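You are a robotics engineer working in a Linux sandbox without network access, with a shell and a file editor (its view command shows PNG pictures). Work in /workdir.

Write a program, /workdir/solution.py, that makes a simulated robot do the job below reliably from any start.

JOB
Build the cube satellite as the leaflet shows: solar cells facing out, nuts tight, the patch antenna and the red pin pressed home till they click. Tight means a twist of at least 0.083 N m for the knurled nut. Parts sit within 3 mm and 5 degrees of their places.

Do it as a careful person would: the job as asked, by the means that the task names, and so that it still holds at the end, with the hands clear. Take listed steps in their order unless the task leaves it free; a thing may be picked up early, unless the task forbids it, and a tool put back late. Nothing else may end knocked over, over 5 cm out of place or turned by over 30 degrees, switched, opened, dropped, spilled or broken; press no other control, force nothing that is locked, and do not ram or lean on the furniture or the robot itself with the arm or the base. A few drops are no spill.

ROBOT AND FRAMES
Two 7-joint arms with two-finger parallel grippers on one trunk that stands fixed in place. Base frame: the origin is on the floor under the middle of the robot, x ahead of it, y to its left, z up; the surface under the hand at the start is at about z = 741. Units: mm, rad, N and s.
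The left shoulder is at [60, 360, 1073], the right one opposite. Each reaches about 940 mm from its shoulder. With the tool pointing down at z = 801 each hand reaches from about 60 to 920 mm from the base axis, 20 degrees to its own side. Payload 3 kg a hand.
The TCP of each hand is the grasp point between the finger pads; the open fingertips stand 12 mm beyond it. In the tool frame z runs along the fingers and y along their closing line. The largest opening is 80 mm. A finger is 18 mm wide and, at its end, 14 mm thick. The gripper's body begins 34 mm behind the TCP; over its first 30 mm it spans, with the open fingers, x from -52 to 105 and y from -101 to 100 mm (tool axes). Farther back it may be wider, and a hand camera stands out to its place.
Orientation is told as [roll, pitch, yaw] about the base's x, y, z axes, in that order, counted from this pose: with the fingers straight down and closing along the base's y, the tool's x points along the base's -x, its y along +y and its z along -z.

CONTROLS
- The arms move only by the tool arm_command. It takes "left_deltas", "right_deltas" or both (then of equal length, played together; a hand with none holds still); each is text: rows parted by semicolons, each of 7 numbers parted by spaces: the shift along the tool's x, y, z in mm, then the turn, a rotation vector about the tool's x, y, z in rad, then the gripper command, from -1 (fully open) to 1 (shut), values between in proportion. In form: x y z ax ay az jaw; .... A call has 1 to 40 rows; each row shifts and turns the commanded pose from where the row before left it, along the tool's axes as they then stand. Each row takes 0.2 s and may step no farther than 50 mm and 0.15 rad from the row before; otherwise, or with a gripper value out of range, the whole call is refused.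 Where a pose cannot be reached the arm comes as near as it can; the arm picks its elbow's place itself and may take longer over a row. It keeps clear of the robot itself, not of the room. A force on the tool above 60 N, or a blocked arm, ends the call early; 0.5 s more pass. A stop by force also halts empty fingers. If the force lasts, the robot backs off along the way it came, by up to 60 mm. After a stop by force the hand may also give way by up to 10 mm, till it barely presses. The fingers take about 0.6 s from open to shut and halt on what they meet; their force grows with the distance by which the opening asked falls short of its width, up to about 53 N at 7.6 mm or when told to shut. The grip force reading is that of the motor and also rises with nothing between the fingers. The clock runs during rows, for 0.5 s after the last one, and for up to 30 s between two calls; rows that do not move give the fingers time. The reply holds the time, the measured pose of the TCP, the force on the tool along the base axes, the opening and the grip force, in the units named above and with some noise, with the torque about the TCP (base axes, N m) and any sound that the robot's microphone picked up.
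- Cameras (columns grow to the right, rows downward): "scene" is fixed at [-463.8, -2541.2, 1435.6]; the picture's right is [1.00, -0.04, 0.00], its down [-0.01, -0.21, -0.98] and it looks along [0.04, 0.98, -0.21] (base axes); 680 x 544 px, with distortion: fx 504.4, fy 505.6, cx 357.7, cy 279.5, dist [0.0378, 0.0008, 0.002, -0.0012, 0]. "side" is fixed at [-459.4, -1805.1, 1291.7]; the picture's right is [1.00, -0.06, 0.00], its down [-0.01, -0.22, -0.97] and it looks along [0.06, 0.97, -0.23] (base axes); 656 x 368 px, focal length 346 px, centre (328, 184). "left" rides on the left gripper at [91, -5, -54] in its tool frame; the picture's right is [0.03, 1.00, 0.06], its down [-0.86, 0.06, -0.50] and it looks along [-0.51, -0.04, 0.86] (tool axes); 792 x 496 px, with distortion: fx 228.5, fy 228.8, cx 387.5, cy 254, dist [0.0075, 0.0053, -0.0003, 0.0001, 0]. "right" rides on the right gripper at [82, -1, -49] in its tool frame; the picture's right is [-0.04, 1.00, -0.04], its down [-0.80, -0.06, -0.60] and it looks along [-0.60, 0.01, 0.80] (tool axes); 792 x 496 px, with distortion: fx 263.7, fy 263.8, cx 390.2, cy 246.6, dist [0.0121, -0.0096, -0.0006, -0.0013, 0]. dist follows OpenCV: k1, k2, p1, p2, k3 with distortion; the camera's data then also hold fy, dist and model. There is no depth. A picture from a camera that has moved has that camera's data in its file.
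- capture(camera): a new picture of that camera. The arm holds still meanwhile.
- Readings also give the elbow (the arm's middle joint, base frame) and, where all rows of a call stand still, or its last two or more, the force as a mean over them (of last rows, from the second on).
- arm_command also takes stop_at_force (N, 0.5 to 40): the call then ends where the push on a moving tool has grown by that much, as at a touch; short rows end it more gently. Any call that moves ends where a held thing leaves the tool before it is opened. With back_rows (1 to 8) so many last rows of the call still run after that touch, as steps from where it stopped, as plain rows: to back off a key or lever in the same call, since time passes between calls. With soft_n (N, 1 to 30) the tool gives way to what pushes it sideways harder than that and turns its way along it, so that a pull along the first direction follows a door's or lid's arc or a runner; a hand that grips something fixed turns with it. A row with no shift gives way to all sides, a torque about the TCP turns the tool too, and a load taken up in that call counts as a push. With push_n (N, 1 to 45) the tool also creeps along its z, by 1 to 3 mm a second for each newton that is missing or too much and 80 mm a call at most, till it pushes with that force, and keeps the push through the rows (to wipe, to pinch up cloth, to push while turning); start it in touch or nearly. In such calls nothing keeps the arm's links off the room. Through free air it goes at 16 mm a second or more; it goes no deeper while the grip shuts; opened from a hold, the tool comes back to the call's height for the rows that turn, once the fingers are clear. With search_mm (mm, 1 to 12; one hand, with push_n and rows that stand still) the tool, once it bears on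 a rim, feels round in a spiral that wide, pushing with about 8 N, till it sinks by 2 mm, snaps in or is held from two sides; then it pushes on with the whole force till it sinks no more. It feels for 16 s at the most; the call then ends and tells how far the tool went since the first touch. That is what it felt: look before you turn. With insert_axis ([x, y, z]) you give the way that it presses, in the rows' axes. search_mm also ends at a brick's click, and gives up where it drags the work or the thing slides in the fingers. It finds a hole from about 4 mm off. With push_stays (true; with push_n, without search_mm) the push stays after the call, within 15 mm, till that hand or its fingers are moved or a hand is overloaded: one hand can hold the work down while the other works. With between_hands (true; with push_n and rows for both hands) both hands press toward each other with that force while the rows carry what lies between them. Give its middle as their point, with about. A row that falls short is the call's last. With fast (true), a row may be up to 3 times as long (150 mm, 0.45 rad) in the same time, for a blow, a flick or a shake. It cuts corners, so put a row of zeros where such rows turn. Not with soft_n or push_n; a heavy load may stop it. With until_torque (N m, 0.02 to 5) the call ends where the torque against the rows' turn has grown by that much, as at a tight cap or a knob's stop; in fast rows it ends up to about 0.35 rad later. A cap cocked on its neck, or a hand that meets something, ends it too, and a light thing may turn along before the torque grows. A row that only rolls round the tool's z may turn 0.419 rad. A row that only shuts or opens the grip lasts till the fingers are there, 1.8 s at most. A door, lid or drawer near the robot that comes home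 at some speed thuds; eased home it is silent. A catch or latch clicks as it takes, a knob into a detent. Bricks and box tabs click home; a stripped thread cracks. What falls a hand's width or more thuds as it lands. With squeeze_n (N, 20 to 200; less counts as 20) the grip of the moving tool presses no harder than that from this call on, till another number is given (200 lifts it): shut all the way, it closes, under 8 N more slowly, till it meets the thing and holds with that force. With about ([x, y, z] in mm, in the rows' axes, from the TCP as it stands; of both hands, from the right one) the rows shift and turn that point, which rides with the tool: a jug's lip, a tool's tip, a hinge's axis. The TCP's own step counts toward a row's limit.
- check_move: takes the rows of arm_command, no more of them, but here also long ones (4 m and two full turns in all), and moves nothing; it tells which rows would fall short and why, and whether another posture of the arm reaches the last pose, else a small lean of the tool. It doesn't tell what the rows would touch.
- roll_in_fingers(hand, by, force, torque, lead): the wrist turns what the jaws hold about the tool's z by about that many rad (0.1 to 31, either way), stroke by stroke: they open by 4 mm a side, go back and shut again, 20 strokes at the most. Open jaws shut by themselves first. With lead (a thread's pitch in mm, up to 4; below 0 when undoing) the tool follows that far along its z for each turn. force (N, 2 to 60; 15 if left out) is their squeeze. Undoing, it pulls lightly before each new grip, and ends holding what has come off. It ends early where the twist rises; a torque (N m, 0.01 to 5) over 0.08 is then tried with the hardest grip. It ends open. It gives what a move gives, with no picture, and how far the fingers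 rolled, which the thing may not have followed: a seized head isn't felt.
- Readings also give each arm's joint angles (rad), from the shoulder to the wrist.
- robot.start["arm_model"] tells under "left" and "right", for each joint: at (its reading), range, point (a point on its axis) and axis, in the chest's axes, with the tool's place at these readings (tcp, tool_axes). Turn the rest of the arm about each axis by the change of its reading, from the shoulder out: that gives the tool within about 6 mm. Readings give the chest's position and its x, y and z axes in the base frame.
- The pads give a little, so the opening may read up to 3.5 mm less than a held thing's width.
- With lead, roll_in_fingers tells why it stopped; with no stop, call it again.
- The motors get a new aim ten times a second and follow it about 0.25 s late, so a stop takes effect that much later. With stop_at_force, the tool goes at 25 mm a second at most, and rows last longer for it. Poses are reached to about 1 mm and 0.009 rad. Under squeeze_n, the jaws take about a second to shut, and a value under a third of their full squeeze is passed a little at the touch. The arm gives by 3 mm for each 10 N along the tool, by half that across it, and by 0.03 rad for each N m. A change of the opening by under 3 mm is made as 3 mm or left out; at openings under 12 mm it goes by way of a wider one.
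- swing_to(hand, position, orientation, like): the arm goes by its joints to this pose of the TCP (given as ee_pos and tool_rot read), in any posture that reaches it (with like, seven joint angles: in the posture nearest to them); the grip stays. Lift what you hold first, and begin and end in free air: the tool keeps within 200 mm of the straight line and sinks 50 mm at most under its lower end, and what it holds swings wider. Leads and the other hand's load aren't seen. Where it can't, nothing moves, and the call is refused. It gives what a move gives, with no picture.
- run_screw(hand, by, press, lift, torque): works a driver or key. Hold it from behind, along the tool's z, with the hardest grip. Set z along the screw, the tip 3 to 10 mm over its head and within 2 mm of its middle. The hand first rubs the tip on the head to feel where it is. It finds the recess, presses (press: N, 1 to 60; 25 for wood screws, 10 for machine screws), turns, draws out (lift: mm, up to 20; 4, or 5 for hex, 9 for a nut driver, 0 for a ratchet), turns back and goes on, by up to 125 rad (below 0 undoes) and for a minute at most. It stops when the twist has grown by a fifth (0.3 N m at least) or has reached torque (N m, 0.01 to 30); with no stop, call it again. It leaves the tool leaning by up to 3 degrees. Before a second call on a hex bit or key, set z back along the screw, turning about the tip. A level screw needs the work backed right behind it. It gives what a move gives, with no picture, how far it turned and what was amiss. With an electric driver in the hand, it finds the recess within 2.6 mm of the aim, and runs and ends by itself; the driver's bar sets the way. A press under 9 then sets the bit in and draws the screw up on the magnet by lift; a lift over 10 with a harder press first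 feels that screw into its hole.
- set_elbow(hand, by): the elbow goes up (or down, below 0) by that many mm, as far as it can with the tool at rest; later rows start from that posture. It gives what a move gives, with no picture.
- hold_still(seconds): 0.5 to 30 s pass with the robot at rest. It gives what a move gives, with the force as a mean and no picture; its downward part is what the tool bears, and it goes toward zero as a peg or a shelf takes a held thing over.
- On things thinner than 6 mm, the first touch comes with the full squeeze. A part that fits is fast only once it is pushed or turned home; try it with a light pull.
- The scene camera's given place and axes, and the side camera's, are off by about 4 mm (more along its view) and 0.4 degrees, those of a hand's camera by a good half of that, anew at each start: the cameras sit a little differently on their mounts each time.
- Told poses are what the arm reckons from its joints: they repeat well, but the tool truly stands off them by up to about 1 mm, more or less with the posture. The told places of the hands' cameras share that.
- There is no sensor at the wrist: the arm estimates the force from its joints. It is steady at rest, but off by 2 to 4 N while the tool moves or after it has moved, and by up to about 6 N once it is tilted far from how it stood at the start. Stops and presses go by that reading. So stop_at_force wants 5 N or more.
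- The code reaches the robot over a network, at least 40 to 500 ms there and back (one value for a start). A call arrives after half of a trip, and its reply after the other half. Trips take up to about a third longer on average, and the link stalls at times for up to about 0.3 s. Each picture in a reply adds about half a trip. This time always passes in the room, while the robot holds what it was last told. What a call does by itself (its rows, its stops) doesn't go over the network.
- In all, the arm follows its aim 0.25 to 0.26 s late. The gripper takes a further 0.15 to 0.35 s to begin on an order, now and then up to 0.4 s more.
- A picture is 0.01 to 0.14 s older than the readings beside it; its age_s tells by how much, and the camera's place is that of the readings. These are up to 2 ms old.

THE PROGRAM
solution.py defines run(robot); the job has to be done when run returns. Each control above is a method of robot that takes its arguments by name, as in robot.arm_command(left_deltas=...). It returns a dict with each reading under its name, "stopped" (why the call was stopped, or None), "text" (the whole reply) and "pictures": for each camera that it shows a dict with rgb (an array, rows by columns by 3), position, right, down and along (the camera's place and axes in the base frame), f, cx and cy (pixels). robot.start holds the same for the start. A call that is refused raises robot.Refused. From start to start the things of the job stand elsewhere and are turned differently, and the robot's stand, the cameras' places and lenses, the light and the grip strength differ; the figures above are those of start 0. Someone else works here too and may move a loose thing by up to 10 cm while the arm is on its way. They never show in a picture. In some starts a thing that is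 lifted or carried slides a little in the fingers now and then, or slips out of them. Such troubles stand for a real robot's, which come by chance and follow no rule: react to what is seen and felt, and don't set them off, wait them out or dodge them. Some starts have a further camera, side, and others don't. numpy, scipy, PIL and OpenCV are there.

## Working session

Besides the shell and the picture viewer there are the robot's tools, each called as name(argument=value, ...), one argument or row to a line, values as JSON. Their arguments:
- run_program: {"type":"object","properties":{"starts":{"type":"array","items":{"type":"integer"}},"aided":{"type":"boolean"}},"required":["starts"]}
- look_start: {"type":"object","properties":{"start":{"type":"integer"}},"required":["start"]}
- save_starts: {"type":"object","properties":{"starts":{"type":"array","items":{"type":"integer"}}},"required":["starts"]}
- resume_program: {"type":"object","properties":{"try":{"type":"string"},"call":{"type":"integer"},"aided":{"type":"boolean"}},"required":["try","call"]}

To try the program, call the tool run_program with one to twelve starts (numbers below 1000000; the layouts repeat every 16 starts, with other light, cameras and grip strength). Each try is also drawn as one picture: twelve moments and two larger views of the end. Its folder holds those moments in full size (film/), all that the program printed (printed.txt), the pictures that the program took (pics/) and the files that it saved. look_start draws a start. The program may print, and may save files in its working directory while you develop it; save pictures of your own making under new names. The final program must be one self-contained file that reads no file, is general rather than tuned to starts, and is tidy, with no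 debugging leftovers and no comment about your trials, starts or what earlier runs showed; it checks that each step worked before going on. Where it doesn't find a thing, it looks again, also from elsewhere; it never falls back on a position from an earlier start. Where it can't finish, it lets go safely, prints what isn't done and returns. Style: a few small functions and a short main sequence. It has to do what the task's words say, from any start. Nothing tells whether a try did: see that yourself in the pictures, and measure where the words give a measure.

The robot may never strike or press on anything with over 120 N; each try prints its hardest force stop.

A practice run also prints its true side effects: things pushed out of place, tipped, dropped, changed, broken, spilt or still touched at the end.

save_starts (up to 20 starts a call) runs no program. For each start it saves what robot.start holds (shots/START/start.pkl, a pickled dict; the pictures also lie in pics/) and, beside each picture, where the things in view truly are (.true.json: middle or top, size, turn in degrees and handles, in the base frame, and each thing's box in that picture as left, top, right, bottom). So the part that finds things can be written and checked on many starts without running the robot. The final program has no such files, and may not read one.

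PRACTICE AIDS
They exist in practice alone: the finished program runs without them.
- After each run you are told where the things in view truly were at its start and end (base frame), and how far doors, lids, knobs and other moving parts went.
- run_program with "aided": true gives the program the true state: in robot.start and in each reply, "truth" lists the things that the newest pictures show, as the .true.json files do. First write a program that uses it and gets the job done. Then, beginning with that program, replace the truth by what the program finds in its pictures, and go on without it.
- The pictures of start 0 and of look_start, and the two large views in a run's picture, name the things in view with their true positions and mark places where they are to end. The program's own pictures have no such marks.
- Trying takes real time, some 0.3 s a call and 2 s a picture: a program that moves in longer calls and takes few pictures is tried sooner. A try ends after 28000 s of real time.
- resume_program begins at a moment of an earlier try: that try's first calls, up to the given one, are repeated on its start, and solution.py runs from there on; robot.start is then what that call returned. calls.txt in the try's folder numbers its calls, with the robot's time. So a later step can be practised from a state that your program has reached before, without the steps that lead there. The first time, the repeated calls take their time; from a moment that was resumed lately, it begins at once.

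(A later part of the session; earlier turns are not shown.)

```bash
cd /workdir; cat src/f_find.py src/g_bench.py; cat dev.py; cat x/m9.py; cat x/log.py
```

```text
# ---------------------------------------------------------------- finding things in views from above

CELL = 2.0
GRID = np.stack(np.meshgrid(np.arange(420, 1060, CELL), np.arange(-680, 680, CELL), [0.0], indexing="ij"), -1)[:, :, 0]


def cells(points):
    """The grid's indices under the points."""
    index = np.rint((points[..., :2] - GRID[0, 0, :2]) / CELL).astype(int)
    return tuple(np.moveaxis(np.clip(index, 0, np.array(GRID.shape[:2]) - 1), -1, 0))


def from_above(view, z):
    """The picture laid on the grid at that height, and how well it shows each cell."""
    uv = view.pixels(GRID + z * Z)
    sight = view.T[:3, 3] - GRID - z * Z
    weight = view.sample(uv, view.clear) * np.maximum(sight[..., 2], 0) ** 3 / norm(sight) ** 5
    return view.sample(uv), (1e5 * weight).astype(np.float32)


def stencil(kind, yaw, scale):
    """The kind's edges and coloured spots from above, to be laid over a grain and a colour map."""
    edges = kind.shape.edges
    edges = edges[(abs(edges[:, 2] - kind.level) < 7.5) & (abs(edges[:, 5]) < 0.7)]
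    points = edges[:, :3] + edges[:, 9:] * np.cross(edges[:, 3:6], Z)
    half = int(scale * norm(points[:, :2]).max() / CELL) + 3
    image = np.zeros((2 * half + 1, 2 * half + 1, 3), np.float32)
    copies = kind.turns[0] // kind.turns[1]
    for k in range(copies):
        R = spin(yaw + 2 * np.pi * k / kind.turns[0])[:2, :2]
        twice = 2 * np.arctan2(*(edges[:, 3:5] @ R.T).T) + np.pi
        for places, values in ((points[:, :2], np.c_[np.cos(twice), np.sin(twice), 0 * twice]), (kind.spots, Z)):
            index = np.rint(scale * places @ R.T / CELL).astype(int) + half
            np.add.at(image, tuple(index.T), values / len(places) / copies)
    return cv2.GaussianBlur(image, (0, 0), 0.5)


def likely_poses(kind, views, floor, scale, number, allowed=True):
    """The poses on the floor, with their scores, in which the kind's outline and colour match best."""
    total, weights = 0, 1e-3
    for view in views:
        image, weight = from_above(view, floor + scale * kind.level)
        total = total + weight[..., None] * np.dstack([grain_of(image), kind.colour(*cv2.split(image))])
        weights = weights + weight[..., None]
    maps = cv2.split((total / weights).astype(np.float32))
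    period = 2 * np.pi / kind.turns[0]
    yaws = np.linspace(0, period, int(period * norm(kind.shape.edges[:, :2]).mean() / 3) + 1, endpoint=False)
    scores = []
    for yaw in yaws:
        a, b, colour = (cv2.filter2D(m, -1, s) for m, s in zip(maps, cv2.split(stencil(kind, yaw, scale))))
        scores.append((a + b) * np.minimum(colour, 0.7) * allowed)
    score, best = np.max(scores, 0), np.argmax(scores, 0)
    peaks = np.argwhere((score == ndimage.maximum_filter(score, 5)) & (score > 0.4 * score.max()) & (score > 0.005))
    found = [(score[i, j], pose(GRID[i, j] + floor * Z, yaws[best[i, j]] * Z)) for i, j in peaks]
    return sorted(found, key=lambda one: -one[0])[:number]


def best_views(views, point, number=3):
    def merit(view):
        sight = view.T[:3, 3] - point
        return view.sees(point + 25 * np.array([X, Y, -X, -Y, 0 * Z])).mean() * sight[2] ** 3 / norm(sight) ** 5
    return sorted(views, key=merit)[-number:]


def is_seen(thing, views, others=()):
    """Whether the thing fits the views together or, since these may disagree by some mm, clearly fits them one by one."""
    alone = (fit(thing, [view], STANDING, NEAR, others).support for view in best_views(views, thing.T[:3, 3]))
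    return thing.support > SEEN or np.median([*alone]) > SEEN + 0.1


def colour_share(thing, views, others):
    """How many of the thing's spots show its colour, in the view that shows most."""
    kind = thing.kind
    points = thing.at(np.c_[kind.spots, np.full(len(kind.spots), kind.level)])
    shares = [kind.colour(*view.sample(view.pixels(points)[None])[0].T)[view.sees(points, others)] for view in views]
    return max(share.sum() / max(len(share), 1) for share in shares)


def footprint(things, margin):
    mask = np.zeros(GRID.shape[:2], np.uint8)
    for thing in things:
        corners = cells(thing.at(thing.shape.corners))
        cv2.fillConvexPoly(mask, cv2.convexHull(np.int32(corners).T[:, ::-1].copy()), 1)
    return distance_to(mask) <= margin


def distance_to(mask):
    return CELL * cv2.distanceTransform((mask == 0).astype(np.uint8), cv2.DIST_L2, 5).clip(0, 1e3)


def bare_mat(views, table):
    """The cells in which the table's blue mat is seen, and the cells of the whole mat."""
    seen, weights = 0, 1e-3
    for view in views:
        image, weight = from_above(view, table)
        light = image.sum(2) + 1
        hue = image / light[..., None]
        bluish = (weight > 0.1 * weight.max()) & (hue[..., 2] > 1.15 * hue[..., 0])
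        if bluish.sum() > 2000:
            mat = np.median(hue[bluish], 0)
            alike = (norm(hue - mat) < 0.5 * norm(mat - 1 / 3)) & (light > 0.55 * np.median(light[bluish]))
            seen, weights = seen + weight * alike, weights + weight
    bare = ndimage.binary_opening(seen / weights > 0.2, iterations=2)
    labels, _ = ndimage.label(bare)
    bare &= np.bincount(labels.ravel())[labels] > 3000
    outline = cv2.convexHull(np.int32(np.argwhere(bare)[:, ::-1]))
    return bare, cv2.fillConvexPoly(np.zeros(bare.shape, np.uint8), outline, 1) > 0


# ---------------------------------------------------------------- what is known of the table and the things on it

SLACK = 4.0
LOOSE_KINDS = (RACK, DECK, RADIO, BATTERY, COMPUTER, PATCH, NUT, SPACER, PIN)


@dataclass
class Bench:
    """used: the parts that are built in, in the frame's nominal axes. bare, mat, ground: maps on the grid."""
    table: float = 755.0
    frame: Thing = None
    loose: list = field(default_factory=list)
    used: list = field(default_factory=list)
    bare: np.ndarray = None
    mat: np.ndarray = None
    ground: np.ndarray = 0.0
    rack_home: np.ndarray = None
    slack: float = 0.0

    @property
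    def scale(self):
        return self.frame.scale

    @property
    def rack(self):
        if not self.all_of(RACK):
            raise Trouble("the rack is not to be seen")
        return self.all_of(RACK)[0]

    def draft(self):
        """A copy to plan with, which allows for the frame and the rack ending a little off their planned places."""
        return replace(self, frame=replace(self.frame), loose=[*map(replace, self.loose)], used=[*self.used], slack=SLACK)

    def things(self, *without):
        return [thing for thing in (self.frame, *self.loose) if thing not in without]

    def all_of(self, kind):
        return [thing for thing in self.loose if thing.kind.name == kind.name]

    def built_in(self, kind):
        return sum(part.kind.name == kind.name for part in self.used)

    def missing(self, kind):
        return kind.count - len(self.all_of(kind)) - self.built_in(kind)

    def single_out_panel(self):
        """Makes the foremost panel in the rack a thing of its own."""
        slot, self.rack.shape = SLOTS[self.built_in(PANEL)], rack_shape(self.built_in(PANEL) + 1)
        self.loose.append(Thing(PANEL.shape, self.rack.T @ shift(*self.scale * slot[:3, 3]), self.scale, PANEL))

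    def build_in(self, part, seat):
        self.loose.remove(part)
        self.used.append(replace(part, T=seat))
        self.frame.shape = Shape().join(self.frame.shape).join(part.shape, seat, edges=part.kind not in (PANEL, NUT, PIN))

    def find_frame(self, views):
        """Finds the empty frame, whose size and foot give the kit's scale and the table's height."""
        poses = [found for z in range(729, 754, 6) for found in likely_poses(FRAME, views, z, 0.96, 2)]
        tries = []
        for _, T in sorted(poses, key=lambda one: -one[0])[:4]:
            near = best_views(views, T[:3, 3])
            for scale in (0.92, 0.96, 1.0):
                tries.append(fit(Thing(frame_shape(), T, scale, FRAME), near, (5, 5, 5, 1e-4, 1e-4, 0.1, 0.02)))
        best = best_of(tries)
        near = best_views(views, best.T[:3, 3])
        tries = [fit(replace(best, T=best.T @ turn), near, (5, 5, 5, 1e-4, 1e-4, 0.1, 0.02)) for turn in QUARTERS]
        self.frame = best_of(tries)
        self.table = self.frame.T[2, 3]
        return self.frame.support > SEEN

    def find_frame_again(self, views):
        """Finds the frame by its foot or, once that is on, by the deck."""
        mark = next((part for part in self.used if part.kind is DECK), Thing(None, np.eye(4), kind=FRAME))
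        height, frame = self.scale * mark.T[2, 3], self.frame
        poses = likely_poses(mark.kind, views, self.table + height, self.scale, 3, self.mat)
        tries = [fit(replace(frame, T=T), best_views(views, T[:3, 3]))
                 for T in [frame.T, *(shift(z=-height) @ T @ turn for _, T in poses for turn in QUARTERS)]]
        best = max(tries, key=lambda one: one.support - 0.02 * abs(yaw_of(inv(frame.T) @ one.T)))
        if is_seen(best, views):
            frame.T = best.T

    def find_loose(self, views, kept=()):
        former, self.loose = self.loose, [*kept]
        self.bare, self.mat = bare_mat(views, self.table)
        for kind in LOOSE_KINDS:
            self.find(kind, views, former)

    def map_trays(self):
        """Wide things that hide the mat are trays with a floor and a rim if parts lie on them, else rise like the leaflet."""
        standing = footprint([thing for thing in self.things() if thing.T[2, 3] < self.table + 2], 4)
        inside = distance_to(self.bare | standing | ~self.mat)
        wide, _ = ndimage.label((distance_to(inside > 68) < 100) & (inside > 0))
        trays = np.isin(wide, [wide[cells(thing.T[:3, 3])] for thing in self.loose])
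        self.ground = (wide > 0) * np.where(trays, np.where(inside < 9, 11, 4), 5 + 1.5 * inside)

    def place_of(self, seat):
        """A pose that is given in the frame's nominal axes, in the base's."""
        return self.frame.T @ pose(self.scale * seat[:3, 3], turn_of(seat))

    def seat_at(self, place):
        seat = inv(self.frame.T) @ place
        return pose(seat[:3, 3] / self.scale, turn_of(seat))

    def room_under(self, points, things, aimed_at=None):
        """By how much the points could sink before one of them touches something."""
        room = (points[:, 2] - self.table - self.ground[cells(points)]).min()
        for thing in things:
            low, high = thing.shape.boxes.transpose(1, 2, 0)
            near = points[points[:, 2] < thing.T[2, 3] + high[2].max() + room]
            margin = 1.5 + self.slack * (thing.kind in (FRAME, RACK) and thing is not aimed_at)
            near = near[np.hypot(*(near[:, :2] - thing.T[:2, 3]).T) < thing.shape.radius + 2 * margin]
            if len(near):
                x, y, z = thing.local(near).T[..., None]
                over = (x > low[0] - margin) & (x < high[0] + margin) & (y > low[1] - margin) & (y < high[1] + margin)
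                room = np.min(thing.scale * (z - high[2])[over], initial=room)
        return room

    def floor_under(self, thing):
        around = footprint([thing], 10) & ~footprint([thing], 3)
        return self.table + 4 * (self.bare[around].mean() < 0.3)

    def sightings(self, kind, views, former):
        """Things of the kind, each with its merit, where the views suggest one or one lay before."""
        near_mat = distance_to(self.mat) <= 60 * (kind.name in (NUT.name, PIN.name))
        allowed = near_mat & (GRID[..., 0] < 1000) & (self.ground < 12) & ~footprint(self.things(), 2)
        poses = likely_poses(kind, views, self.table + 2, self.scale, 2 * self.missing(kind) + 2, allowed)
        poses += [(1.25 * best, thing.T) for best, _ in poses[:1] for thing in former if thing.kind is kind and thing.support]
        shape = rack_shape(self.built_in(PANEL)) if kind is RACK else kind.shape
        for score, T in poses:
            T = shift(z=self.floor_under(Thing(shape, T, self.scale)) - T[2, 3]) @ T
            for k in range(kind.turns[0] // kind.turns[1]):
                thing = Thing(shape, T @ spin(2 * np.pi * k / kind.turns[0]), self.scale, kind)
                thing = fit(thing, best_views(views, T[:3, 3]), reaches=FAR[1:], others=self.things())
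                yield score * thing.support, thing

    def find(self, kind, views, former):
        """Adds the things of the kind, standing or fallen, that the views show and that are not known yet."""
        kinds = [one for one in (kind, *FALLEN) if one.name == kind.name and self.missing(kind)]
        seen = sorted((seen for one in kinds for seen in self.sightings(one, views, former)), key=lambda seen: -seen[0])
        for _, first in seen:
            rivals = [thing for _, thing in seen if thing.kind is not first.kind and norm((thing.T - first.T)[:2, 3]) < 8]
            thing = best_of([first, *rivals])
            known = self.things()
            if (self.missing(kind) and not footprint(known, 2)[cells(thing.T[:3, 3])]
                    and colour_share(thing, views, known) > 0.4 and is_seen(thing, views, known)):
                self.loose.append(thing)
import glob,pickle,json,sys,os
for _f in sorted(glob.glob('/workdir/src/*.py')): exec(compile(open(_f).read(),_f,'exec'))
np.set_printoptions(suppress=True,precision=3,linewidth=200)
from vis0 import loadp,save,grid
def told_tool(r,side):
    T=shift(*r[side+'_ee_pos']); T[:3,:3]=Rotation.from_euler('xyz',r[side+'_tool_rot']).as_matrix(); return T@DOWN
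def mount_of(start,side):
    return inv(told_tool(start,side))@View(start['pictures'][side],np.eye(4)).told
def mkview(f,lens,mount,opening=80):
    v=View(loadp(f),lens); v.others=[Thing(hand_shape(opening),v.told@inv(mount))]; return v
def overlay(v,things,z=3,size=None,marks=True):
    uvs=[v.outline(t,[o for o in things if o is not t]) for t in things]
    al=np.vstack([u[1] for u in uvs])
    if len(al)==0: return np.zeros((size or 100,size or 100,3),np.uint8)
    c=(al.min(0)+al.max(0))/2; h=(al.max(0)-al.min(0)).max()/2+8
    if size: z=size/(2*h)
    n=int(round(2*h*z)); M=np.array([[-z,0,(c[0]+h)*z],[0,-z,(c[1]+h)*z]])
    im=cv2.warpAffine(np.ascontiguousarray(v.rgb),M,(size or n,size or n),flags=cv2.INTER_CUBIC)
    for _,uv,nr in uvs:
        if not len(uv) or not marks: continue
        o,w=v.edges_near(uv,nr,1.5)
        for p,a,b in zip(uv@M[:,:2].T+M[:,2],o,w):
            cv2.circle(im,(int(p[0]*8),int(p[1]*8)),8,(0,255,0) if abs(a)<.8 and b>.4 else (255,0,0),-1,cv2.LINE_AA,3)
    return im
def ortho(v,T,xs,ys,z,res,gridmm=10):
    u,w=np.meshgrid(np.arange(xs[0],xs[1],1/res),np.arange(ys[1],ys[0],-1/res))
    uv=v.pixels(apply(T,np.stack([u,w,u*0+z],-1))).astype(np.float32)
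    im=cv2.remap(np.ascontiguousarray(v.rgb),uv[...,0],uv[...,1],cv2.INTER_CUBIC)
    if gridmm:
        for x in np.arange(np.ceil(xs[0]/gridmm)*gridmm,xs[1],gridmm):
            for y in np.arange(np.ceil(ys[0]/gridmm)*gridmm,ys[1],gridmm):
                cv2.drawMarker(im,(int(round((x-xs[0])*res)),int(round((ys[1]-y)*res))),(255,0,0) if x or y else (255,255,0),0,4)
    return im
def load(n):
    d=pickle.load(open(glob.glob(f'/workdir/runs/00[89]_start{n}/data.pkl')[0],'rb'))
    d['lens']={s:np.eye(4) for s in('left','right')}; d['V']={}
    for k,p in d['pics'].items():
        s=k.split('_')[0]; v=View(p,d['lens'][s]); v.tool=v.told@inv(d['mount'][s]); v.others=[Thing(hand_shape(80),v.tool)]; d['V'][k]=v
    d['get']=lambda name:[t for t in d['truth'] if name in t['name']]
    return d
STARTS=[17,18,19,20,21,22,23,24,25,27,28,29,30,31]
def tpose(t): return shift(*t['centre'][:2],t['foot_top_z'][0])@spin(np.radians(t['yaw']))
KINDS={k.name:k for k in(FRAME,PANEL,*LOOSE_KINDS)}|dict(enumerate(FALLEN))
def pack(t): return dict(kind=FALLEN.index(t.kind) if t.kind in FALLEN else t.kind.name if t.kind else None,T=t.T.copy(),scale=t.scale,support=t.support,shape=None if t.kind and t.shape is t.kind.shape else(t.shape.edges,t.shape.boxes))
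def unpack(d):
    k=KINDS.get(d['kind']); s=Shape()
    if d['shape'] is None: s=k.shape
    else: s.edges,s.boxes=d['shape']
    return Thing(s,d['T'].copy(),d['scale'],k,d['support'])
def fake_arms():
    out=[]
    for side,sg in(('left',1),('right',-1)):
        a=Arm.__new__(Arm); a.side,a.sign,a.shoulder=side,sg,np.array([60,360.*sg,1073]); out.append(a)
    return out
def cached_bench(n):
    s=pickle.load(open('/workdir/benches.pkl','rb'))[n]; B=Bench(); B.bare,B.mat=s['bare'],s['mat']; B.frame=unpack(s['frame']); B.table=B.frame.T[2,3]; B.frame.shape=frame_shape(); B.loose=[unpack(t) for t in s['loose']]; B.map_trays(); B.rack.shape=rack_shape(0); B.rack_home=B.rack.T; return B
def runlog(prefix):
    L=pickle.load(open(glob.glob(f'/workdir/runs/{prefix}*/log.pkl')[0],'rb')); cache={}
    def view(i):
        if i not in cache:
            d=L['views'][i]; p=dict(d['pic']); p['rgb']=cv2.imdecode(p['rgb'],1)[...,::-1]; v=View(p,d['lens']); v.tool=d['tool']; v.others=[Thing(hand_shape(d['width']),v.tool)]; v.id=i; v.truth=d['truth']; v.side=d['side']; v.call=d['call']; cache[i]=v
        return cache[i]
    L['view']=view; return L
def crop(v,point,r,size=380):
    c=v.pixels(np.array([point],float))[0]; h=r*v.focal[0]/norm(v.T[:3,3]-point); z=size/2/h
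    return cv2.warpAffine(np.ascontiguousarray(v.rgb),np.array([[-z,0,(c[0]+h)*z],[0,-z,(c[1]+h)*z]]),(size,size),flags=cv2.INTER_CUBIC)
def fk(side,q,n=0):
    m=pickle.load(open(f'/workdir/shots/{n}/start.pkl','rb'))['arm_model'][side]; T=shift(z=1073); out=[]
    for a,a0,p,ax in zip(q,m['at'],m['point'],m['axis']):
        out.append((apply(T,p),T[:3,:3]@ax)); T=T@shift(*p)@spin(a-a0,unit(np.array(ax)))@shift(*-np.array(p))
    return out,apply(T,m['tcp'])
def state(run,label):
    import zlib
    for call,z in pickle.load(open(glob.glob(f'/workdir/runs/{run}*/states.pkl')[0],'rb')).items():
        s=pickle.loads(zlib.decompress(z))
        if s['label']==label:
            B=Bench(); B.frame=unpack(s['frame']); B.__dict__.update(s['rest']); B.loose=[unpack(t) for t in s['loose']]; B.used=[unpack(t) for t in s['used']]; return B
def why(B,A,st,p,n=10):
    goals=[B.place_of(seat) for seat in st.seats if all(norm((seat-q.T)[:3,3])>1 for q in B.used)]
    print(p.kind.name,p.T[:3,3].round(),round(np.degrees(yaw_of(p.T))),shoulder_distances(A,p.T[None]).T.round(),'frame',B.frame.T[:2,3].round(),shoulder_distances(A,np.array(goals[:1])).T.round())
    for g in grips(A,p,goals,0)[:n]:
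        print('  ',g.arm.side,round(g.width),g.tool[:3,2].round(2),round(g.cost,1),min((round(float(B.room_under(g.skin(p.T),[t] if t else [])),1),t.kind.name[:4] if t else '') for t in B.things()+[None]),round(float(B.room_under(g.skin(g.goal),B.things(p))),1))
def mark(v,pt,r,pts,size=380):
    im=crop(v,pt,r,size); c=v.pixels(np.array([pt],float))[0]; h=r*v.focal[0]/norm(v.T[:3,3]-pt); z=size/2/h
    for p in v.pixels(pts): cv2.circle(im,(int((c[0]+h-p[0])*z),int((c[1]+h-p[1])*z)),1,(0,255,0),-1)
    return im
FAST=True
if FAST: Builder.screw_on=lambda b,arm,step: None
_print=print
def print(*a): say('PRINT',*a)
def main(b):
    B=b.bench
    try:
        if not STATE:
            b.survey(); say('table',B.table,'size',B.scale*130,[a.lens[:3,3] for a in b.arms],[(t.kind.name[:4],int(100*t.support)) for t in B.loose]); keep(b,'survey')
        if not B.used: b.persist(b.arrange); keep(b,'arranged')
        for i,step in list(enumerate(STEPS))[len(B.used):]:
            if step.kind is DECK: b.put_rack_back(); keep(b,'rack')
            b.mount(step); truth(step.kind.name[-3:],'frame'); keep(b,'step%d'%i)
        b.put_rack_back(); print('done'); _print('done')
    except (Trouble,Failure) as e: print('STOPPED',e); _print('STOPPED',e)
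    b.finish()
# ---- development wrapper: logs calls, views and fits; saves/restores state for resume
import pickle,base64,zlib,traceback,sys,time as _time
np.set_printoptions(suppress=True,precision=2,linewidth=200)
KINDS={k.name:k for k in(FRAME,PANEL,*LOOSE_KINDS)}|dict(enumerate(FALLEN))
LOG={'views':[],'fits':[]}; _out=[]; NCALL=[0]; TRUTH=[[]]
def say(*a): _out.append(' '.join(str(x) for x in a))
class Spy:
    def __init__(s,r): s.r=r; s.start=r.start; s.Refused=r.Refused
    def __getattr__(s,name):
        def call(**kw):
            r=getattr(s.r,name)(**kw); NCALL[0]+=1; s.last=r
            if r.get('truth'): TRUTH[0]=r['truth']
            if name!='capture':
                side=kw.get('hand') or('left' if 'left_deltas' in kw else 'right'); o={k:v for k,v in kw.items() if 'deltas' not in k and k!='hand'}
                extra=[l for l in r['text'].split('\n') if l and not l.startswith(('left_','right_','time_s','chest','truth','left joints allow','right joints allow'))]
                say('#%d'%NCALL[0],side[0],name[:4],o or '',np.array(r[side+'_ee_pos']),'F',np.array(r[side+'_wrist_force']),'Tz',r[side+'_ft_torque'][2],'w',r[side+'_gripper_width'],r[side+'_finger_force'],'q%.1f,%.1f'%tuple(r[side+'_joint angles'][1:3]),' | '.join(extra)[:400].replace('the force on the tool changed by as much as was asked; the commanded pose now lies on the row\'s line, as far along as the tool got','FORCE'))
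            return r
        return call
_view_of=Arm.view_of
def view_of(self,reply):
    v=_view_of(self,reply); v.id=len(LOG['views']); p=dict(reply['pictures'][self.side]); p['rgb']=cv2.imencode('.jpg',np.ascontiguousarray(p['rgb'][...,::-1]),[cv2.IMWRITE_JPEG_QUALITY,96,cv2.IMWRITE_JPEG_SAMPLING_FACTOR,cv2.IMWRITE_JPEG_SAMPLING_FACTOR_444])[1]
    LOG['views'].append(dict(pic=p,side=self.side,tool=v.tool,width=self.width,call=NCALL[0],truth=reply.get('truth'),lens=self.lens)); say('#%d'%NCALL[0],'view',v.id,self.side); return v
Arm.view_of=view_of
_fit=fit
def pack(t): return dict(kind=FALLEN.index(t.kind) if t.kind in FALLEN else t.kind.name if t.kind else None,T=t.T.copy(),scale=t.scale,support=t.support,shape=None if t.kind and t.shape is t.kind.shape else(t.shape.edges,t.shape.boxes))
def unpack(d):
    k=KINDS.get(d['kind']); s=Shape()
    if d['shape'] is None: s=k.shape
    else: s.edges,s.boxes=d['shape']
    return Thing(s,d['T'],d['scale'],k,d['support'])
def fit(thing,views,*a,**kw):
    r=_fit(thing,views,*a,**kw); f=sys._getframe(1)
    while f.f_code.co_name.startswith(('<','best_of')): f=f.f_back
    who=f.f_code.co_name
    if not who.startswith(('find','sightings')):
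        e=inv(thing.T)@r.T; LOG['fits'].append(dict(who=who,given=pack(thing),thing=pack(r),views=[v.id for v in views],others=[pack(t) for t in views[-1].others[1:]]))
        say('   fit',len(LOG['fits'])-1,who,r.kind.name if r.kind else '',[v.id for v in views],'sup %.2f'%r.support,'at',r.T[:3,3],'%.1f'%np.degrees(yaw_of(r.T)),'moved',e[:3,3],np.degrees(turn_of(e)))
    return r
Arm.call_number=NCALL
STATES={}
def keep(b,label):
    B=b.bench; d={k:v for k,v in B.__dict__.items() if k not in('frame','loose','used')}
    if d.get('ground') is not None: d['ground']=d['ground'].astype(np.int16)
    STATES[NCALL[0]]=zlib.compress(pickle.dumps(dict(label=label,frame=pack(B.frame),loose=[pack(t) for t in B.loose],used=[pack(t) for t in B.used],rest=d,own={k:v for k,v in b.__dict__.items() if k not in('robot','bench','arms','grip')},arms=[{k:getattr(a,k) for k in('lens','aim','mount','opening')} for a in b.arms])))
    say('=== STATE',label,'call',NCALL[0],'t',b.arms[0].reply['time_s'],b.arms[1].reply['time_s'],'real %.0f'%(_time.time()-_T0))
def begin(robot):
    robot=Spy(robot)
    if not STATE: return Builder(robot)
    NCALL[0],s=min(((c,pickle.loads(zlib.decompress(base64.b64decode(z)))) for c,z in STATE),key=lambda x:sum(norm(a['aim'][:3,3]-robot.start[k+'_ee_pos']) for a,k in zip(x[1]['arms'],('left','right'))))
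    robot.start=dict(robot.start,pictures={k:dict(rgb=np.zeros((8,8,3),np.uint8),position=Z,right=X,down=Y,along=Z,f=1,cx=0,cy=0) for k in('left','right')})
    b=Builder(robot); B=b.bench; B.frame=unpack(s['frame']); B.table=B.frame.T[2,3]; B.__dict__.update(s['rest']); B.loose=[unpack(t) for t in s['loose']]; B.used=[Thing(KINDS[k].shape,np.eye(4),1,KINDS[k]) if isinstance(k,str) else unpack(k) for k in s['used']]; b.__dict__.update(s.get('own',{}))
    for a,d in zip(b.arms,s['arms']): a.__dict__.update(d)
    return b
def truth(*names):
    for t in TRUTH[0]:
        if any(n in t['name'] for n in names): say('   true',t['name'],t['centre'],t['yaw'],t['tilt'],t['foot_top_z'])
_T0=_time.time()
def run(robot):
    try: main(begin(robot))
    except Exception: say(traceback.format_exc()[-900:]); _print(_out[-1][-200:])
    open('log.txt','w').write('\n'.join(_out)+'\n'); pickle.dump(LOG,open('log.pkl','wb')); pickle.dump(STATES,open('states.pkl','wb'))
```

```bash
cd /workdir; cat src/a_geom.py src/b_shape.py src/c_view.py; cat u8.py sm.sh tr.sh cs.sh x/m15.py
```

```text
"""Builds the cube satellite with two arms, guided by the hand cameras."""
import re
from contextlib import contextmanager, suppress
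from dataclasses import dataclass, field, replace
from functools import cached_property, lru_cache
from itertools import product

import cv2
import numpy as np
from scipy import ndimage
from scipy.spatial.transform import Rotation

X, Y, Z = np.eye(3)


class Trouble(Exception):
    """A step that did not work out, but may be tried again."""


class Failure(Exception):
    """The job cannot go on."""


# ---------------------------------------------------------------- poses (4 x 4, mm)

def pose(position=(0, 0, 0), turn=(0, 0, 0)):
    T = np.eye(4)
    T[:3, :3], T[:3, 3] = cv2.Rodrigues(np.array(turn, float))[0], position
    return T


def shift(x=0.0, y=0.0, z=0.0):
    return pose((x, y, z))


def spin(angle, axis=Z):
    return pose(turn=angle * np.asarray(axis, float))


def inv(T):
    return np.linalg.inv(T)


def apply(T, points):
    return np.asarray(points, float) @ T[:3, :3].T + T[:3, 3]


def turn_of(T):
    return Rotation.from_matrix(T[:3, :3]).as_rotvec()


def yaw_of(T):
    return np.arctan2(T[1, 0], T[0, 0])


def norm(v):
    return np.linalg.norm(v, axis=-1)


def unit(v):
    return v / np.maximum(norm(v), 1e-9)[..., None]


def wrap(angle, period=2 * np.pi):
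    return (angle + period / 2) % period - period / 2


def between(start, goal, number):
    way, turn = (goal - start)[:3, 3], turn_of(goal @ inv(start))
    return np.array([pose(start[:3, 3] + t * way, t * turn) @ shift(*-start[:3, 3]) @ start
                     for t in np.linspace(0, 1, number)])


DOWN = spin(np.pi, Y)


# ---------------------------------------------------------------- shapes as edges and solid boxes

class Shape:
    """Edge samples (point, tangent, side seen from, outline radius) and boxes that hide things."""

    def __init__(self, pitch=2.5):
        self.pitch, self.edges, self.boxes = pitch, np.zeros((0, 10)), np.zeros((0, 2, 3))

    def add(self, points, tangent, side, radius=0.0):
        columns = [np.broadcast_to(c, points.shape) for c in (points, tangent, side)]
        self.edges = np.vstack([self.edges, np.hstack(columns + [np.full((len(points), 1), radius)])])
        return self

    def line(self, a, b, side=0.0, radius=0.0):
        a, b = np.array(a, float), np.array(b, float)
        n = max(1, round(norm(b - a) / self.pitch))
        return self.add(a + np.outer((np.arange(n) + 0.5) / n, b - a), unit(b - a), side, radius)

    def ring(self, x, y, z, r, side=0):
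        """A level circle: all of it, or only its near (side 1) or far (side -1) half as seen."""
        angle = np.linspace(0, 2 * np.pi, max(12, 2 * round(np.pi * r / self.pitch)), endpoint=False)
        out = np.outer(np.cos(angle), X) + np.outer(np.sin(angle), Y)
        return self.add([x, y, z] + r * out, np.cross(Z, out), side * out)

    def rect(self, xs, ys, z, side=0):
        for sign, x, y in zip((-1, 1), sorted(xs), sorted(ys)):
            self.line((x, ys[0], z), (x, ys[1], z), side * sign * X)
            self.line((xs[0], y, z), (xs[1], y, z), side * sign * Y)
        return self

    def solid(self, xs, ys, zs):
        self.boxes = np.concatenate([self.boxes, [np.sort([xs, ys, zs]).T]])
        return self

    def box(self, xs, ys, zs, plain=False):
        """A plain box has no visible edge between its top and its sides."""
        for x in xs:
            for y in ys:
                self.line((x, y, zs[0]), (x, y, zs[1]))
        return self.rect(xs, ys, zs[1], -plain).rect(xs, ys, zs[0], 1).solid(xs, ys, zs)

    def barrel(self, x, y, r, zs):
        for side in (-r, r):
            self.line((x, y, zs[0]), (x, y, zs[1]), radius=side)
        return self.solid((x - 0.7 * r, x + 0.7 * r), (y - 0.7 * r, y + 0.7 * r), zs)

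    def drum(self, x, y, r, zs, plain=False):
        return self.ring(x, y, zs[1], r, -plain).ring(x, y, zs[0], r, 1).barrel(x, y, r, zs)

    def join(self, other, T=np.eye(4), edges=True):
        """Takes in another shape; its boxes stay along the axes."""
        if edges:
            e = other.edges
            turned = (e[:, 3:9].reshape(-1, 2, 3) @ T[:3, :3].T).reshape(-1, 6)
            self.edges = np.vstack([self.edges, np.hstack([apply(T, e[:, :3]), turned, e[:, 9:]])])
        middles, halves = apply(T, other.boxes.mean(1)), np.ptp(other.boxes, axis=1) @ T[:3, :3].T ** 2 / 2
        self.boxes = np.concatenate([self.boxes, np.stack([middles - halves, middles + halves], 1)])
        return self

    @property
    def corners(self):
        return self.boxes[:, np.indices((2, 2, 2)).reshape(3, -1).T, [0, 1, 2]].reshape(-1, 3)

    @cached_property
    def radius(self):
        return norm(self.corners[:, :2]).max()

    def hides(self, points, eye):
        """Which points lie behind a box, as seen from the eye (all in the shape's own axes)."""
        with np.errstate(divide="ignore", invalid="ignore"):
            t = (self.boxes[None] + [[0.15], [-0.15]] - points[:, None, None]) / (eye - points)[:, None, None]
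        enter, leave = t.min(2).max(2), t.max(2).min(2)
        return ((enter < leave) & (leave > 0) & (enter < 1)).any(1)


def hand_shape(opening):
    """The hand in tool axes, a little oversize."""
    hand = Shape().solid((-34, 31), (-104, 104), (-125, -35))
    for side in (-1, 1):
        inner = side * (opening / 2 - 1.5)
        hand.solid((-11, 11), (inner, inner + side * 19), (-12, 13))
        hand.solid((-13, 13), (inner + side * 2, inner + side * 31), (-40, -8))
    return hand


def lattice(xs, ys, zs):
    return np.stack(np.meshgrid(xs, ys, zs), -1).reshape(-1, 3).astype(float)


@lru_cache
def hand_skin(opening):
    """Points on the fingers, the hand, its camera and the wrist, in tool axes."""
    finger = lattice(np.linspace(-9, 9, 6), np.linspace(0, 1, 7), np.linspace(-32, 12, 12))
    finger[:, 1] = opening / 2 + finger[:, 1] * (14 + 0.45 * np.maximum(-4 - finger[:, 2], 0))
    across, middle = np.linspace(-101, 101, 52), range(-32, 33, 4)
    return np.vstack([finger, finger * [1, -1, 1], lattice(middle, across, [-34]), lattice(range(36, 113, 4), middle, [-34]),
                      lattice([-32, 32], across, range(-106, -34, 8)), lattice(range(-53, -32, 4), middle, [-45]),
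                      lattice([-53], middle, range(-101, -45, 8)), lattice([-60, 60], range(-48, 49, 8), range(-250, -100, 12))])


# ---------------------------------------------------------------- pictures and edge fitting

@dataclass(eq=False)
class Thing:
    shape: Shape
    T: np.ndarray
    scale: float = 1.0
    kind: object = None
    support: float = 0.0

    def at(self, points):
        return apply(self.T, self.scale * np.asarray(points, float))

    def local(self, points):
        return apply(inv(self.T), points) / self.scale


def grain_of(image):
    """Edge strength (up to 1) times the cosine and sine of twice the direction across the edge."""
    gx, gy = (cv2.Sobel(image, -1, *d) / 8 / (0.5 + image.mean(2, keepdims=True) / 200) for d in ((1, 0), (0, 1)))
    grain = np.dstack([(gx * gx - gy * gy).sum(2), 2 * (gx * gy).sum(2)])
    size = np.maximum(norm(grain), 1e-6)[..., None]
    return cv2.GaussianBlur(grain / size * size ** 0.5 / (size ** 0.5 + 12), (0, 0), 0.7)


class View:
    """One picture of a hand camera. `lens` holds the correction of the camera's told place."""

    def __init__(self, picture, lens, others=()):
        self.rgb, self.lens, self.others = picture["rgb"], lens, list(others)
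        self.image = cv2.GaussianBlur(self.rgb.astype(np.float32), (0, 0), 0.7)
        self.told = shift(*picture["position"])
        axes = np.array([picture["right"], picture["down"], picture["along"]]).T
        self.told[:3, :3] = Rotation.from_matrix(axes).as_matrix()
        self.focal = np.array([picture["f"], picture.get("fy", picture["f"])])
        self.centre = np.array([picture["cx"], picture["cy"]])
        self.dist = np.array(picture.get("dist", np.zeros(5)), float)

    @property
    def T(self):
        return self.told @ self.lens

    def pixels(self, points, T=None):
        c = apply(inv(self.T if T is None else T), points)
        x, y = (np.clip(c[..., i] / np.maximum(c[..., 2], 1e-3), -2.6, 2.6) for i in (0, 1))
        k1, k2, p1, p2, k3 = self.dist
        r2 = x * x + y * y
        gain = 1 + r2 * (k1 + r2 * (k2 + r2 * k3))
        uv = np.stack([x * gain + 2 * p1 * x * y + p2 * (r2 + 2 * x * x),
                       y * gain + p1 * (r2 + 2 * y * y) + 2 * p2 * x * y], -1) * self.focal + self.centre
        folded = (1 + r2 * (3 * k1 + r2 * (5 * k2 + 7 * r2 * k3)) < 0.3) | (r2 > 6.7)
        return np.where(folded[..., None], -1e3, uv)

    def rays(self, uv):
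        flat = cv2.undistortPoints(np.reshape((uv - self.centre) / self.focal, (-1, 1, 2)), np.eye(3), self.dist)
        return unit(np.c_[flat[:, 0], np.ones(len(flat))] @ self.T[:3, :3].T)

    def sees(self, points, others=()):
        uv = self.pixels(points)
        seen = ((uv > 4) & (uv < np.array(self.rgb.shape[1::-1]) - 5)).all(-1)
        for thing in [*self.others, *others]:
            seen[seen] = ~thing.shape.hides(thing.local(points[seen]), thing.local(self.T[:3, 3]))
        return seen

    def sample(self, uv, image=None):
        uv = uv.astype(np.float32)
        return cv2.remap(self.image if image is None else image, uv[..., 0], uv[..., 1], cv2.INTER_LINEAR,
                         borderMode=cv2.BORDER_REPLICATE)

    def outline(self, thing, others=()):
        """The thing's visible edge points (own axes), with their pixels and normals in the picture."""
        e = thing.shape.edges
        sight = thing.local(self.T[:3, 3]) - e[:, :3]
        points = e[:, :3] + e[:, 9:] * unit(np.cross(e[:, 3:6], sight))
        keep = (e[:, 6:9] * sight).sum(1) >= 0
        keep[keep] = self.sees(thing.at(points[keep]), [thing, *others])
        points = points[keep]
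        uv = self.pixels(thing.at(points))
        along = self.pixels(thing.at(points + e[keep, 3:6])) - uv
        keep = norm(along) > 0.15
        return points[keep], uv[keep], unit(along[keep])[:, ::-1] * [1, -1]

    def unshaded(self):
        """Keeps only the hues of the picture."""
        self.image = 600 * self.image / (self.image.sum(2, keepdims=True) + 30)
        self.grain = grain_of(self.image)
        return self

    @cached_property
    def grain(self):
        return grain_of(self.image)

    @cached_property
    def clear(self):
        """1 where the hand and its load are not in the way."""
        uv = np.dstack(np.meshgrid(*(np.arange(1.5, size, 4) for size in self.rgb.shape[1::-1])))
        seen = self.sees(self.T[:3, 3] + 300 * self.rays(uv)).reshape(uv.shape[:2])
        return cv2.resize(ndimage.binary_erosion(seen).astype(np.float32), self.rgb.shape[1::-1])

    def match(self, uv, normal):
        """How well edges with these normals lie at these pixels: a mean over the last axis but one."""
        twice = np.stack([normal[..., 0] ** 2 - normal[..., 1] ** 2, 2 * normal[..., 0] * normal[..., 1]], -1)
        return (self.sample(uv, self.grain) * twice).sum(-1).mean(-1)

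    def edges_moved(self, uv, normal, reach):
        """Offset (px) and weight along each normal, for the best shift of the whole outline."""
        moves = np.mgrid[-reach:reach + 1, -reach:reach + 1].reshape(2, -1).T
        some = slice(None, None, 1 + len(uv) // 300)
        score = self.match(uv[some] + moves[:, None], normal[some]) / (1 + (norm(moves) / reach / 3) ** 2)
        return normal @ moves[score.argmax()], np.full(len(uv), 4 * max(score.max(), 0) ** 2)

    def edges_near(self, uv, normal, reach):
        """Offset (px) and weight of the clearest colour step along each normal."""
        steps = np.arange(-reach - 1.0, reach + 1.01, 0.5)
        line = uv[:, None] + steps[:, None] * normal[:, None]
        aside = normal[:, None, ::-1] * [1, -1]
        colour = sum(self.sample(line + k * aside) for k in (-1, 0, 1)) / 3
        slope = norm(colour[:, 2:] - colour[:, :-2]) / (0.5 + colour.mean((1, 2))[:, None] / 200)
        before, here, after = slope[:, :-2], slope[:, 1:-1], slope[:, 2:]
        peak = (here >= before) & (here > after)
        offset = steps[2:-2] + 0.25 * (after - before) / np.maximum(2 * here - before - after, 1e-6)
        worth = peak * here ** 2 / (here ** 2 + 10 ** 2)
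        best = np.arange(len(uv)), (worth * np.sqrt(here) / (1 + (1.5 * offset / reach) ** 2)).argmax(1)
        return np.where(peak[best], offset[best], 0), worth[best]


FLAT, STANDING = (5, 5, 0.3, 1e-4, 1e-4, 0.3, 1e-5), (3, 3, 0.5, 1e-4, 1e-4, 0.05, 1e-5)
NEAR = (3, 3, 2, 2, 1.5, 1.5)
FAR, WIDE = (12, 5, *NEAR), (24, 8, 4, *NEAR)
SEEN = 0.4


def fit(thing, views, spread=FLAT, reaches=FAR, others=(), axes=np.eye(3), lens_spread=(1e-6, 1e-6)):
    """A copy of the thing, moved till its edges lie on those in the pictures, with the share that does as support.

    spread: how far it may stray from its given pose (shift and turn in these axes, scale).
    reaches: how far edges are looked for in each round (px). lens_spread: the same as spread, for the camera's place.
    """
    lens = views[0].lens
    given, given_lens = thing, lens.copy()
    sigma = np.r_[spread, np.repeat(lens_spread, 3)]
    state = np.zeros(13)
    for reach in reaches:
        H, g, agree = np.diag(sigma ** -2.0), -state / sigma ** 2, [np.zeros(5)]
        for view in views:
            points, uv, normal = view.outline(thing, others)
            if len(points) < 3:
                continue
            offset, worth = (view.edges_moved if reach > 4 else view.edges_near)(uv, normal, reach)
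            J = edge_jacobian(view, thing, thing.at(points), normal)
            J[:, :6] = J[:, :6] @ np.kron(np.eye(2), axes)
            weight = worth / (1 + (reach <= 4) * (offset / (0.3 * reach)) ** 2) ** 2 / (0.4 + len(points) / 100)
            H += J.T @ (J * weight[:, None])
            g += J.T @ (weight * offset)
            agree.append(worth * (abs(offset) < 0.8))
        state += np.linalg.solve(H, g)
        T = pose(given.T[:3, 3] + axes @ state[:3], axes @ state[3:6]) @ shift(*-given.T[:3, 3]) @ given.T
        thing = replace(given, T=T, scale=given.scale * (1 + state[6]), support=np.concatenate(agree).mean())
        lens[:] = given_lens @ pose(state[7:10], state[10:])
    return thing


def best_of(things):
    return max(things, key=lambda thing: thing.support)


def edge_jacobian(view, thing, points, normal):
    """How far edge points move along their normals per change of the thing's pose and scale, and of the lens."""
    uv = view.pixels(points)
    grad = np.stack([((view.pixels(points + 0.05 * axis) - uv) * normal).sum(1) / 0.05 for axis in (X, Y, Z)], 1)
    arm, R = points - thing.T[:3, 3], view.T[:3, :3]
    return np.c_[grad, np.cross(arm, grad), (arm * grad).sum(1),
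                 -grad @ R, -np.cross(points - view.T[:3, 3], grad) @ R]
from u3 import *
def one(run):
    cv2.setNumThreads(1); ok,row,im=play(state(run,'survey')); print(run[-2:],'L%d'%(int(run.split('start')[1])%16),row,flush=True); return im
if __name__=='__main__':
    from multiprocessing import Pool
    runs=sys.argv[1:] or ['029_start%d'%n for n in range(37,49)]+['030_start%d'%n for n in range(49,53)]+['037_start58']
    save('v/t.png',grid(Pool(2).map(one,runs,1),4))
#!/bin/bash
# sm.sh runprefix : one-line summary per try
for d in runs/$1*; do echo "$(basename $d): $(grep -E "^PRINT|STATE|Trouble|Error|Refused" $d/log.txt | grep -v "raise " | awk '/STATE/{s=$3; t=$NF; next} {sub(/PRINT (Looking again, as )?/,""); sub(/<run_path>./,""); printf "[%s] %s; ", s, $0} END{print "real",t}' | cut -c1-420)"; done
#!/bin/bash
# tr.sh run before [maxcount] : context before each trouble
grep -m ${3:-3} -B $2 "^PRINT" runs/$1*/log.txt | grep -v "^#[0-9]* view" | sed -e "s/ arm_//; s/{'stop_at_force': \([0-9]*\)}/sf\1/; s/ Tz [-0-9.]*//; s/stopped in row/row/" | tr -s ' ' | cut -c1-${4:-190}
#!/bin/bash
# cs.sh run fromlabel tolabel [width]: compact log section; of a series of like fits only the best
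sed -n "/STATE $2 /,/STATE $3 /p" runs/$1*/log.txt | sed -e "s/ arm_//; s/{'stop_at_force': \([0-9]*\)}/sf\1/; s/ Tz [-0-9.]*//; s/stopped in row/row/; s/stops so far.*N//" | tr -s ' ' | grep -v "^#[0-9]* view\|File \|^ *~\|^ *self\|^ *raise" | awk '/^ fit/{split($0,a,"sup "); s=substr(a[2],1,4); if($3!=who && line){print line; line=""; best=0}; who=$3; if(s>=best){best=s; line=$0}; next} {if(line) print line; line=""; best=0; print}' | cut -c1-${4:-150}
FAST=True
if FAST: Builder.screw_on=lambda b,arm,step: None
_print=print
def print(*a): say('PRINT',*a)
def upset(b):
    B=b.bench
    def lay(parts):
        for h,part in product((6,11,16,22),parts):
            try: g=carry_to(B,b.arms,part,free_poses(B,b.arms,part)[:120]@pose(h*Z,1.1*Y))
            except Trouble: continue
            try: b.relocate(g)
            except Trouble as t: say('upset',t)
            return
        say('upset impossible')
    def look(): b.look_around(10); say('kinds',[(t.kind.name[:3],t.kind in FALLEN and 'F%d'%FALLEN.index(t.kind),int(100*t.support)) for t in B.loose])
    lay(B.all_of(NUT)); lay([t for t in B.all_of(NUT) if t.T[2,2]>.9]); lay(B.all_of(SPACER)); look()
    lay([t for t in B.loose if t.kind is LYING_NUT]); look()
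    keep(b,'upset')
def main(b):
    B=b.bench
    try:
        if not STATE:
            b.survey(); say('table',B.table,'size',B.scale*130,[a.lens[:3,3] for a in b.arms],[(t.kind.name[:4],int(100*t.support)) for t in B.loose]); keep(b,'survey')
        if not B.used: b.persist(b.arrange); keep(b,'arranged'); upset(b)
        for i,step in list(enumerate(STEPS))[len(B.used):]:
            if step.kind is DECK: b.put_rack_back(); keep(b,'rack')
            b.mount(step); truth(step.kind.name[-3:],'frame'); keep(b,'step%d'%i)
        b.put_rack_back(); print('done'); _print('done')
    except (Trouble,Failure) as e: print('STOPPED',e); _print('STOPPED',e)
    b.finish()
```

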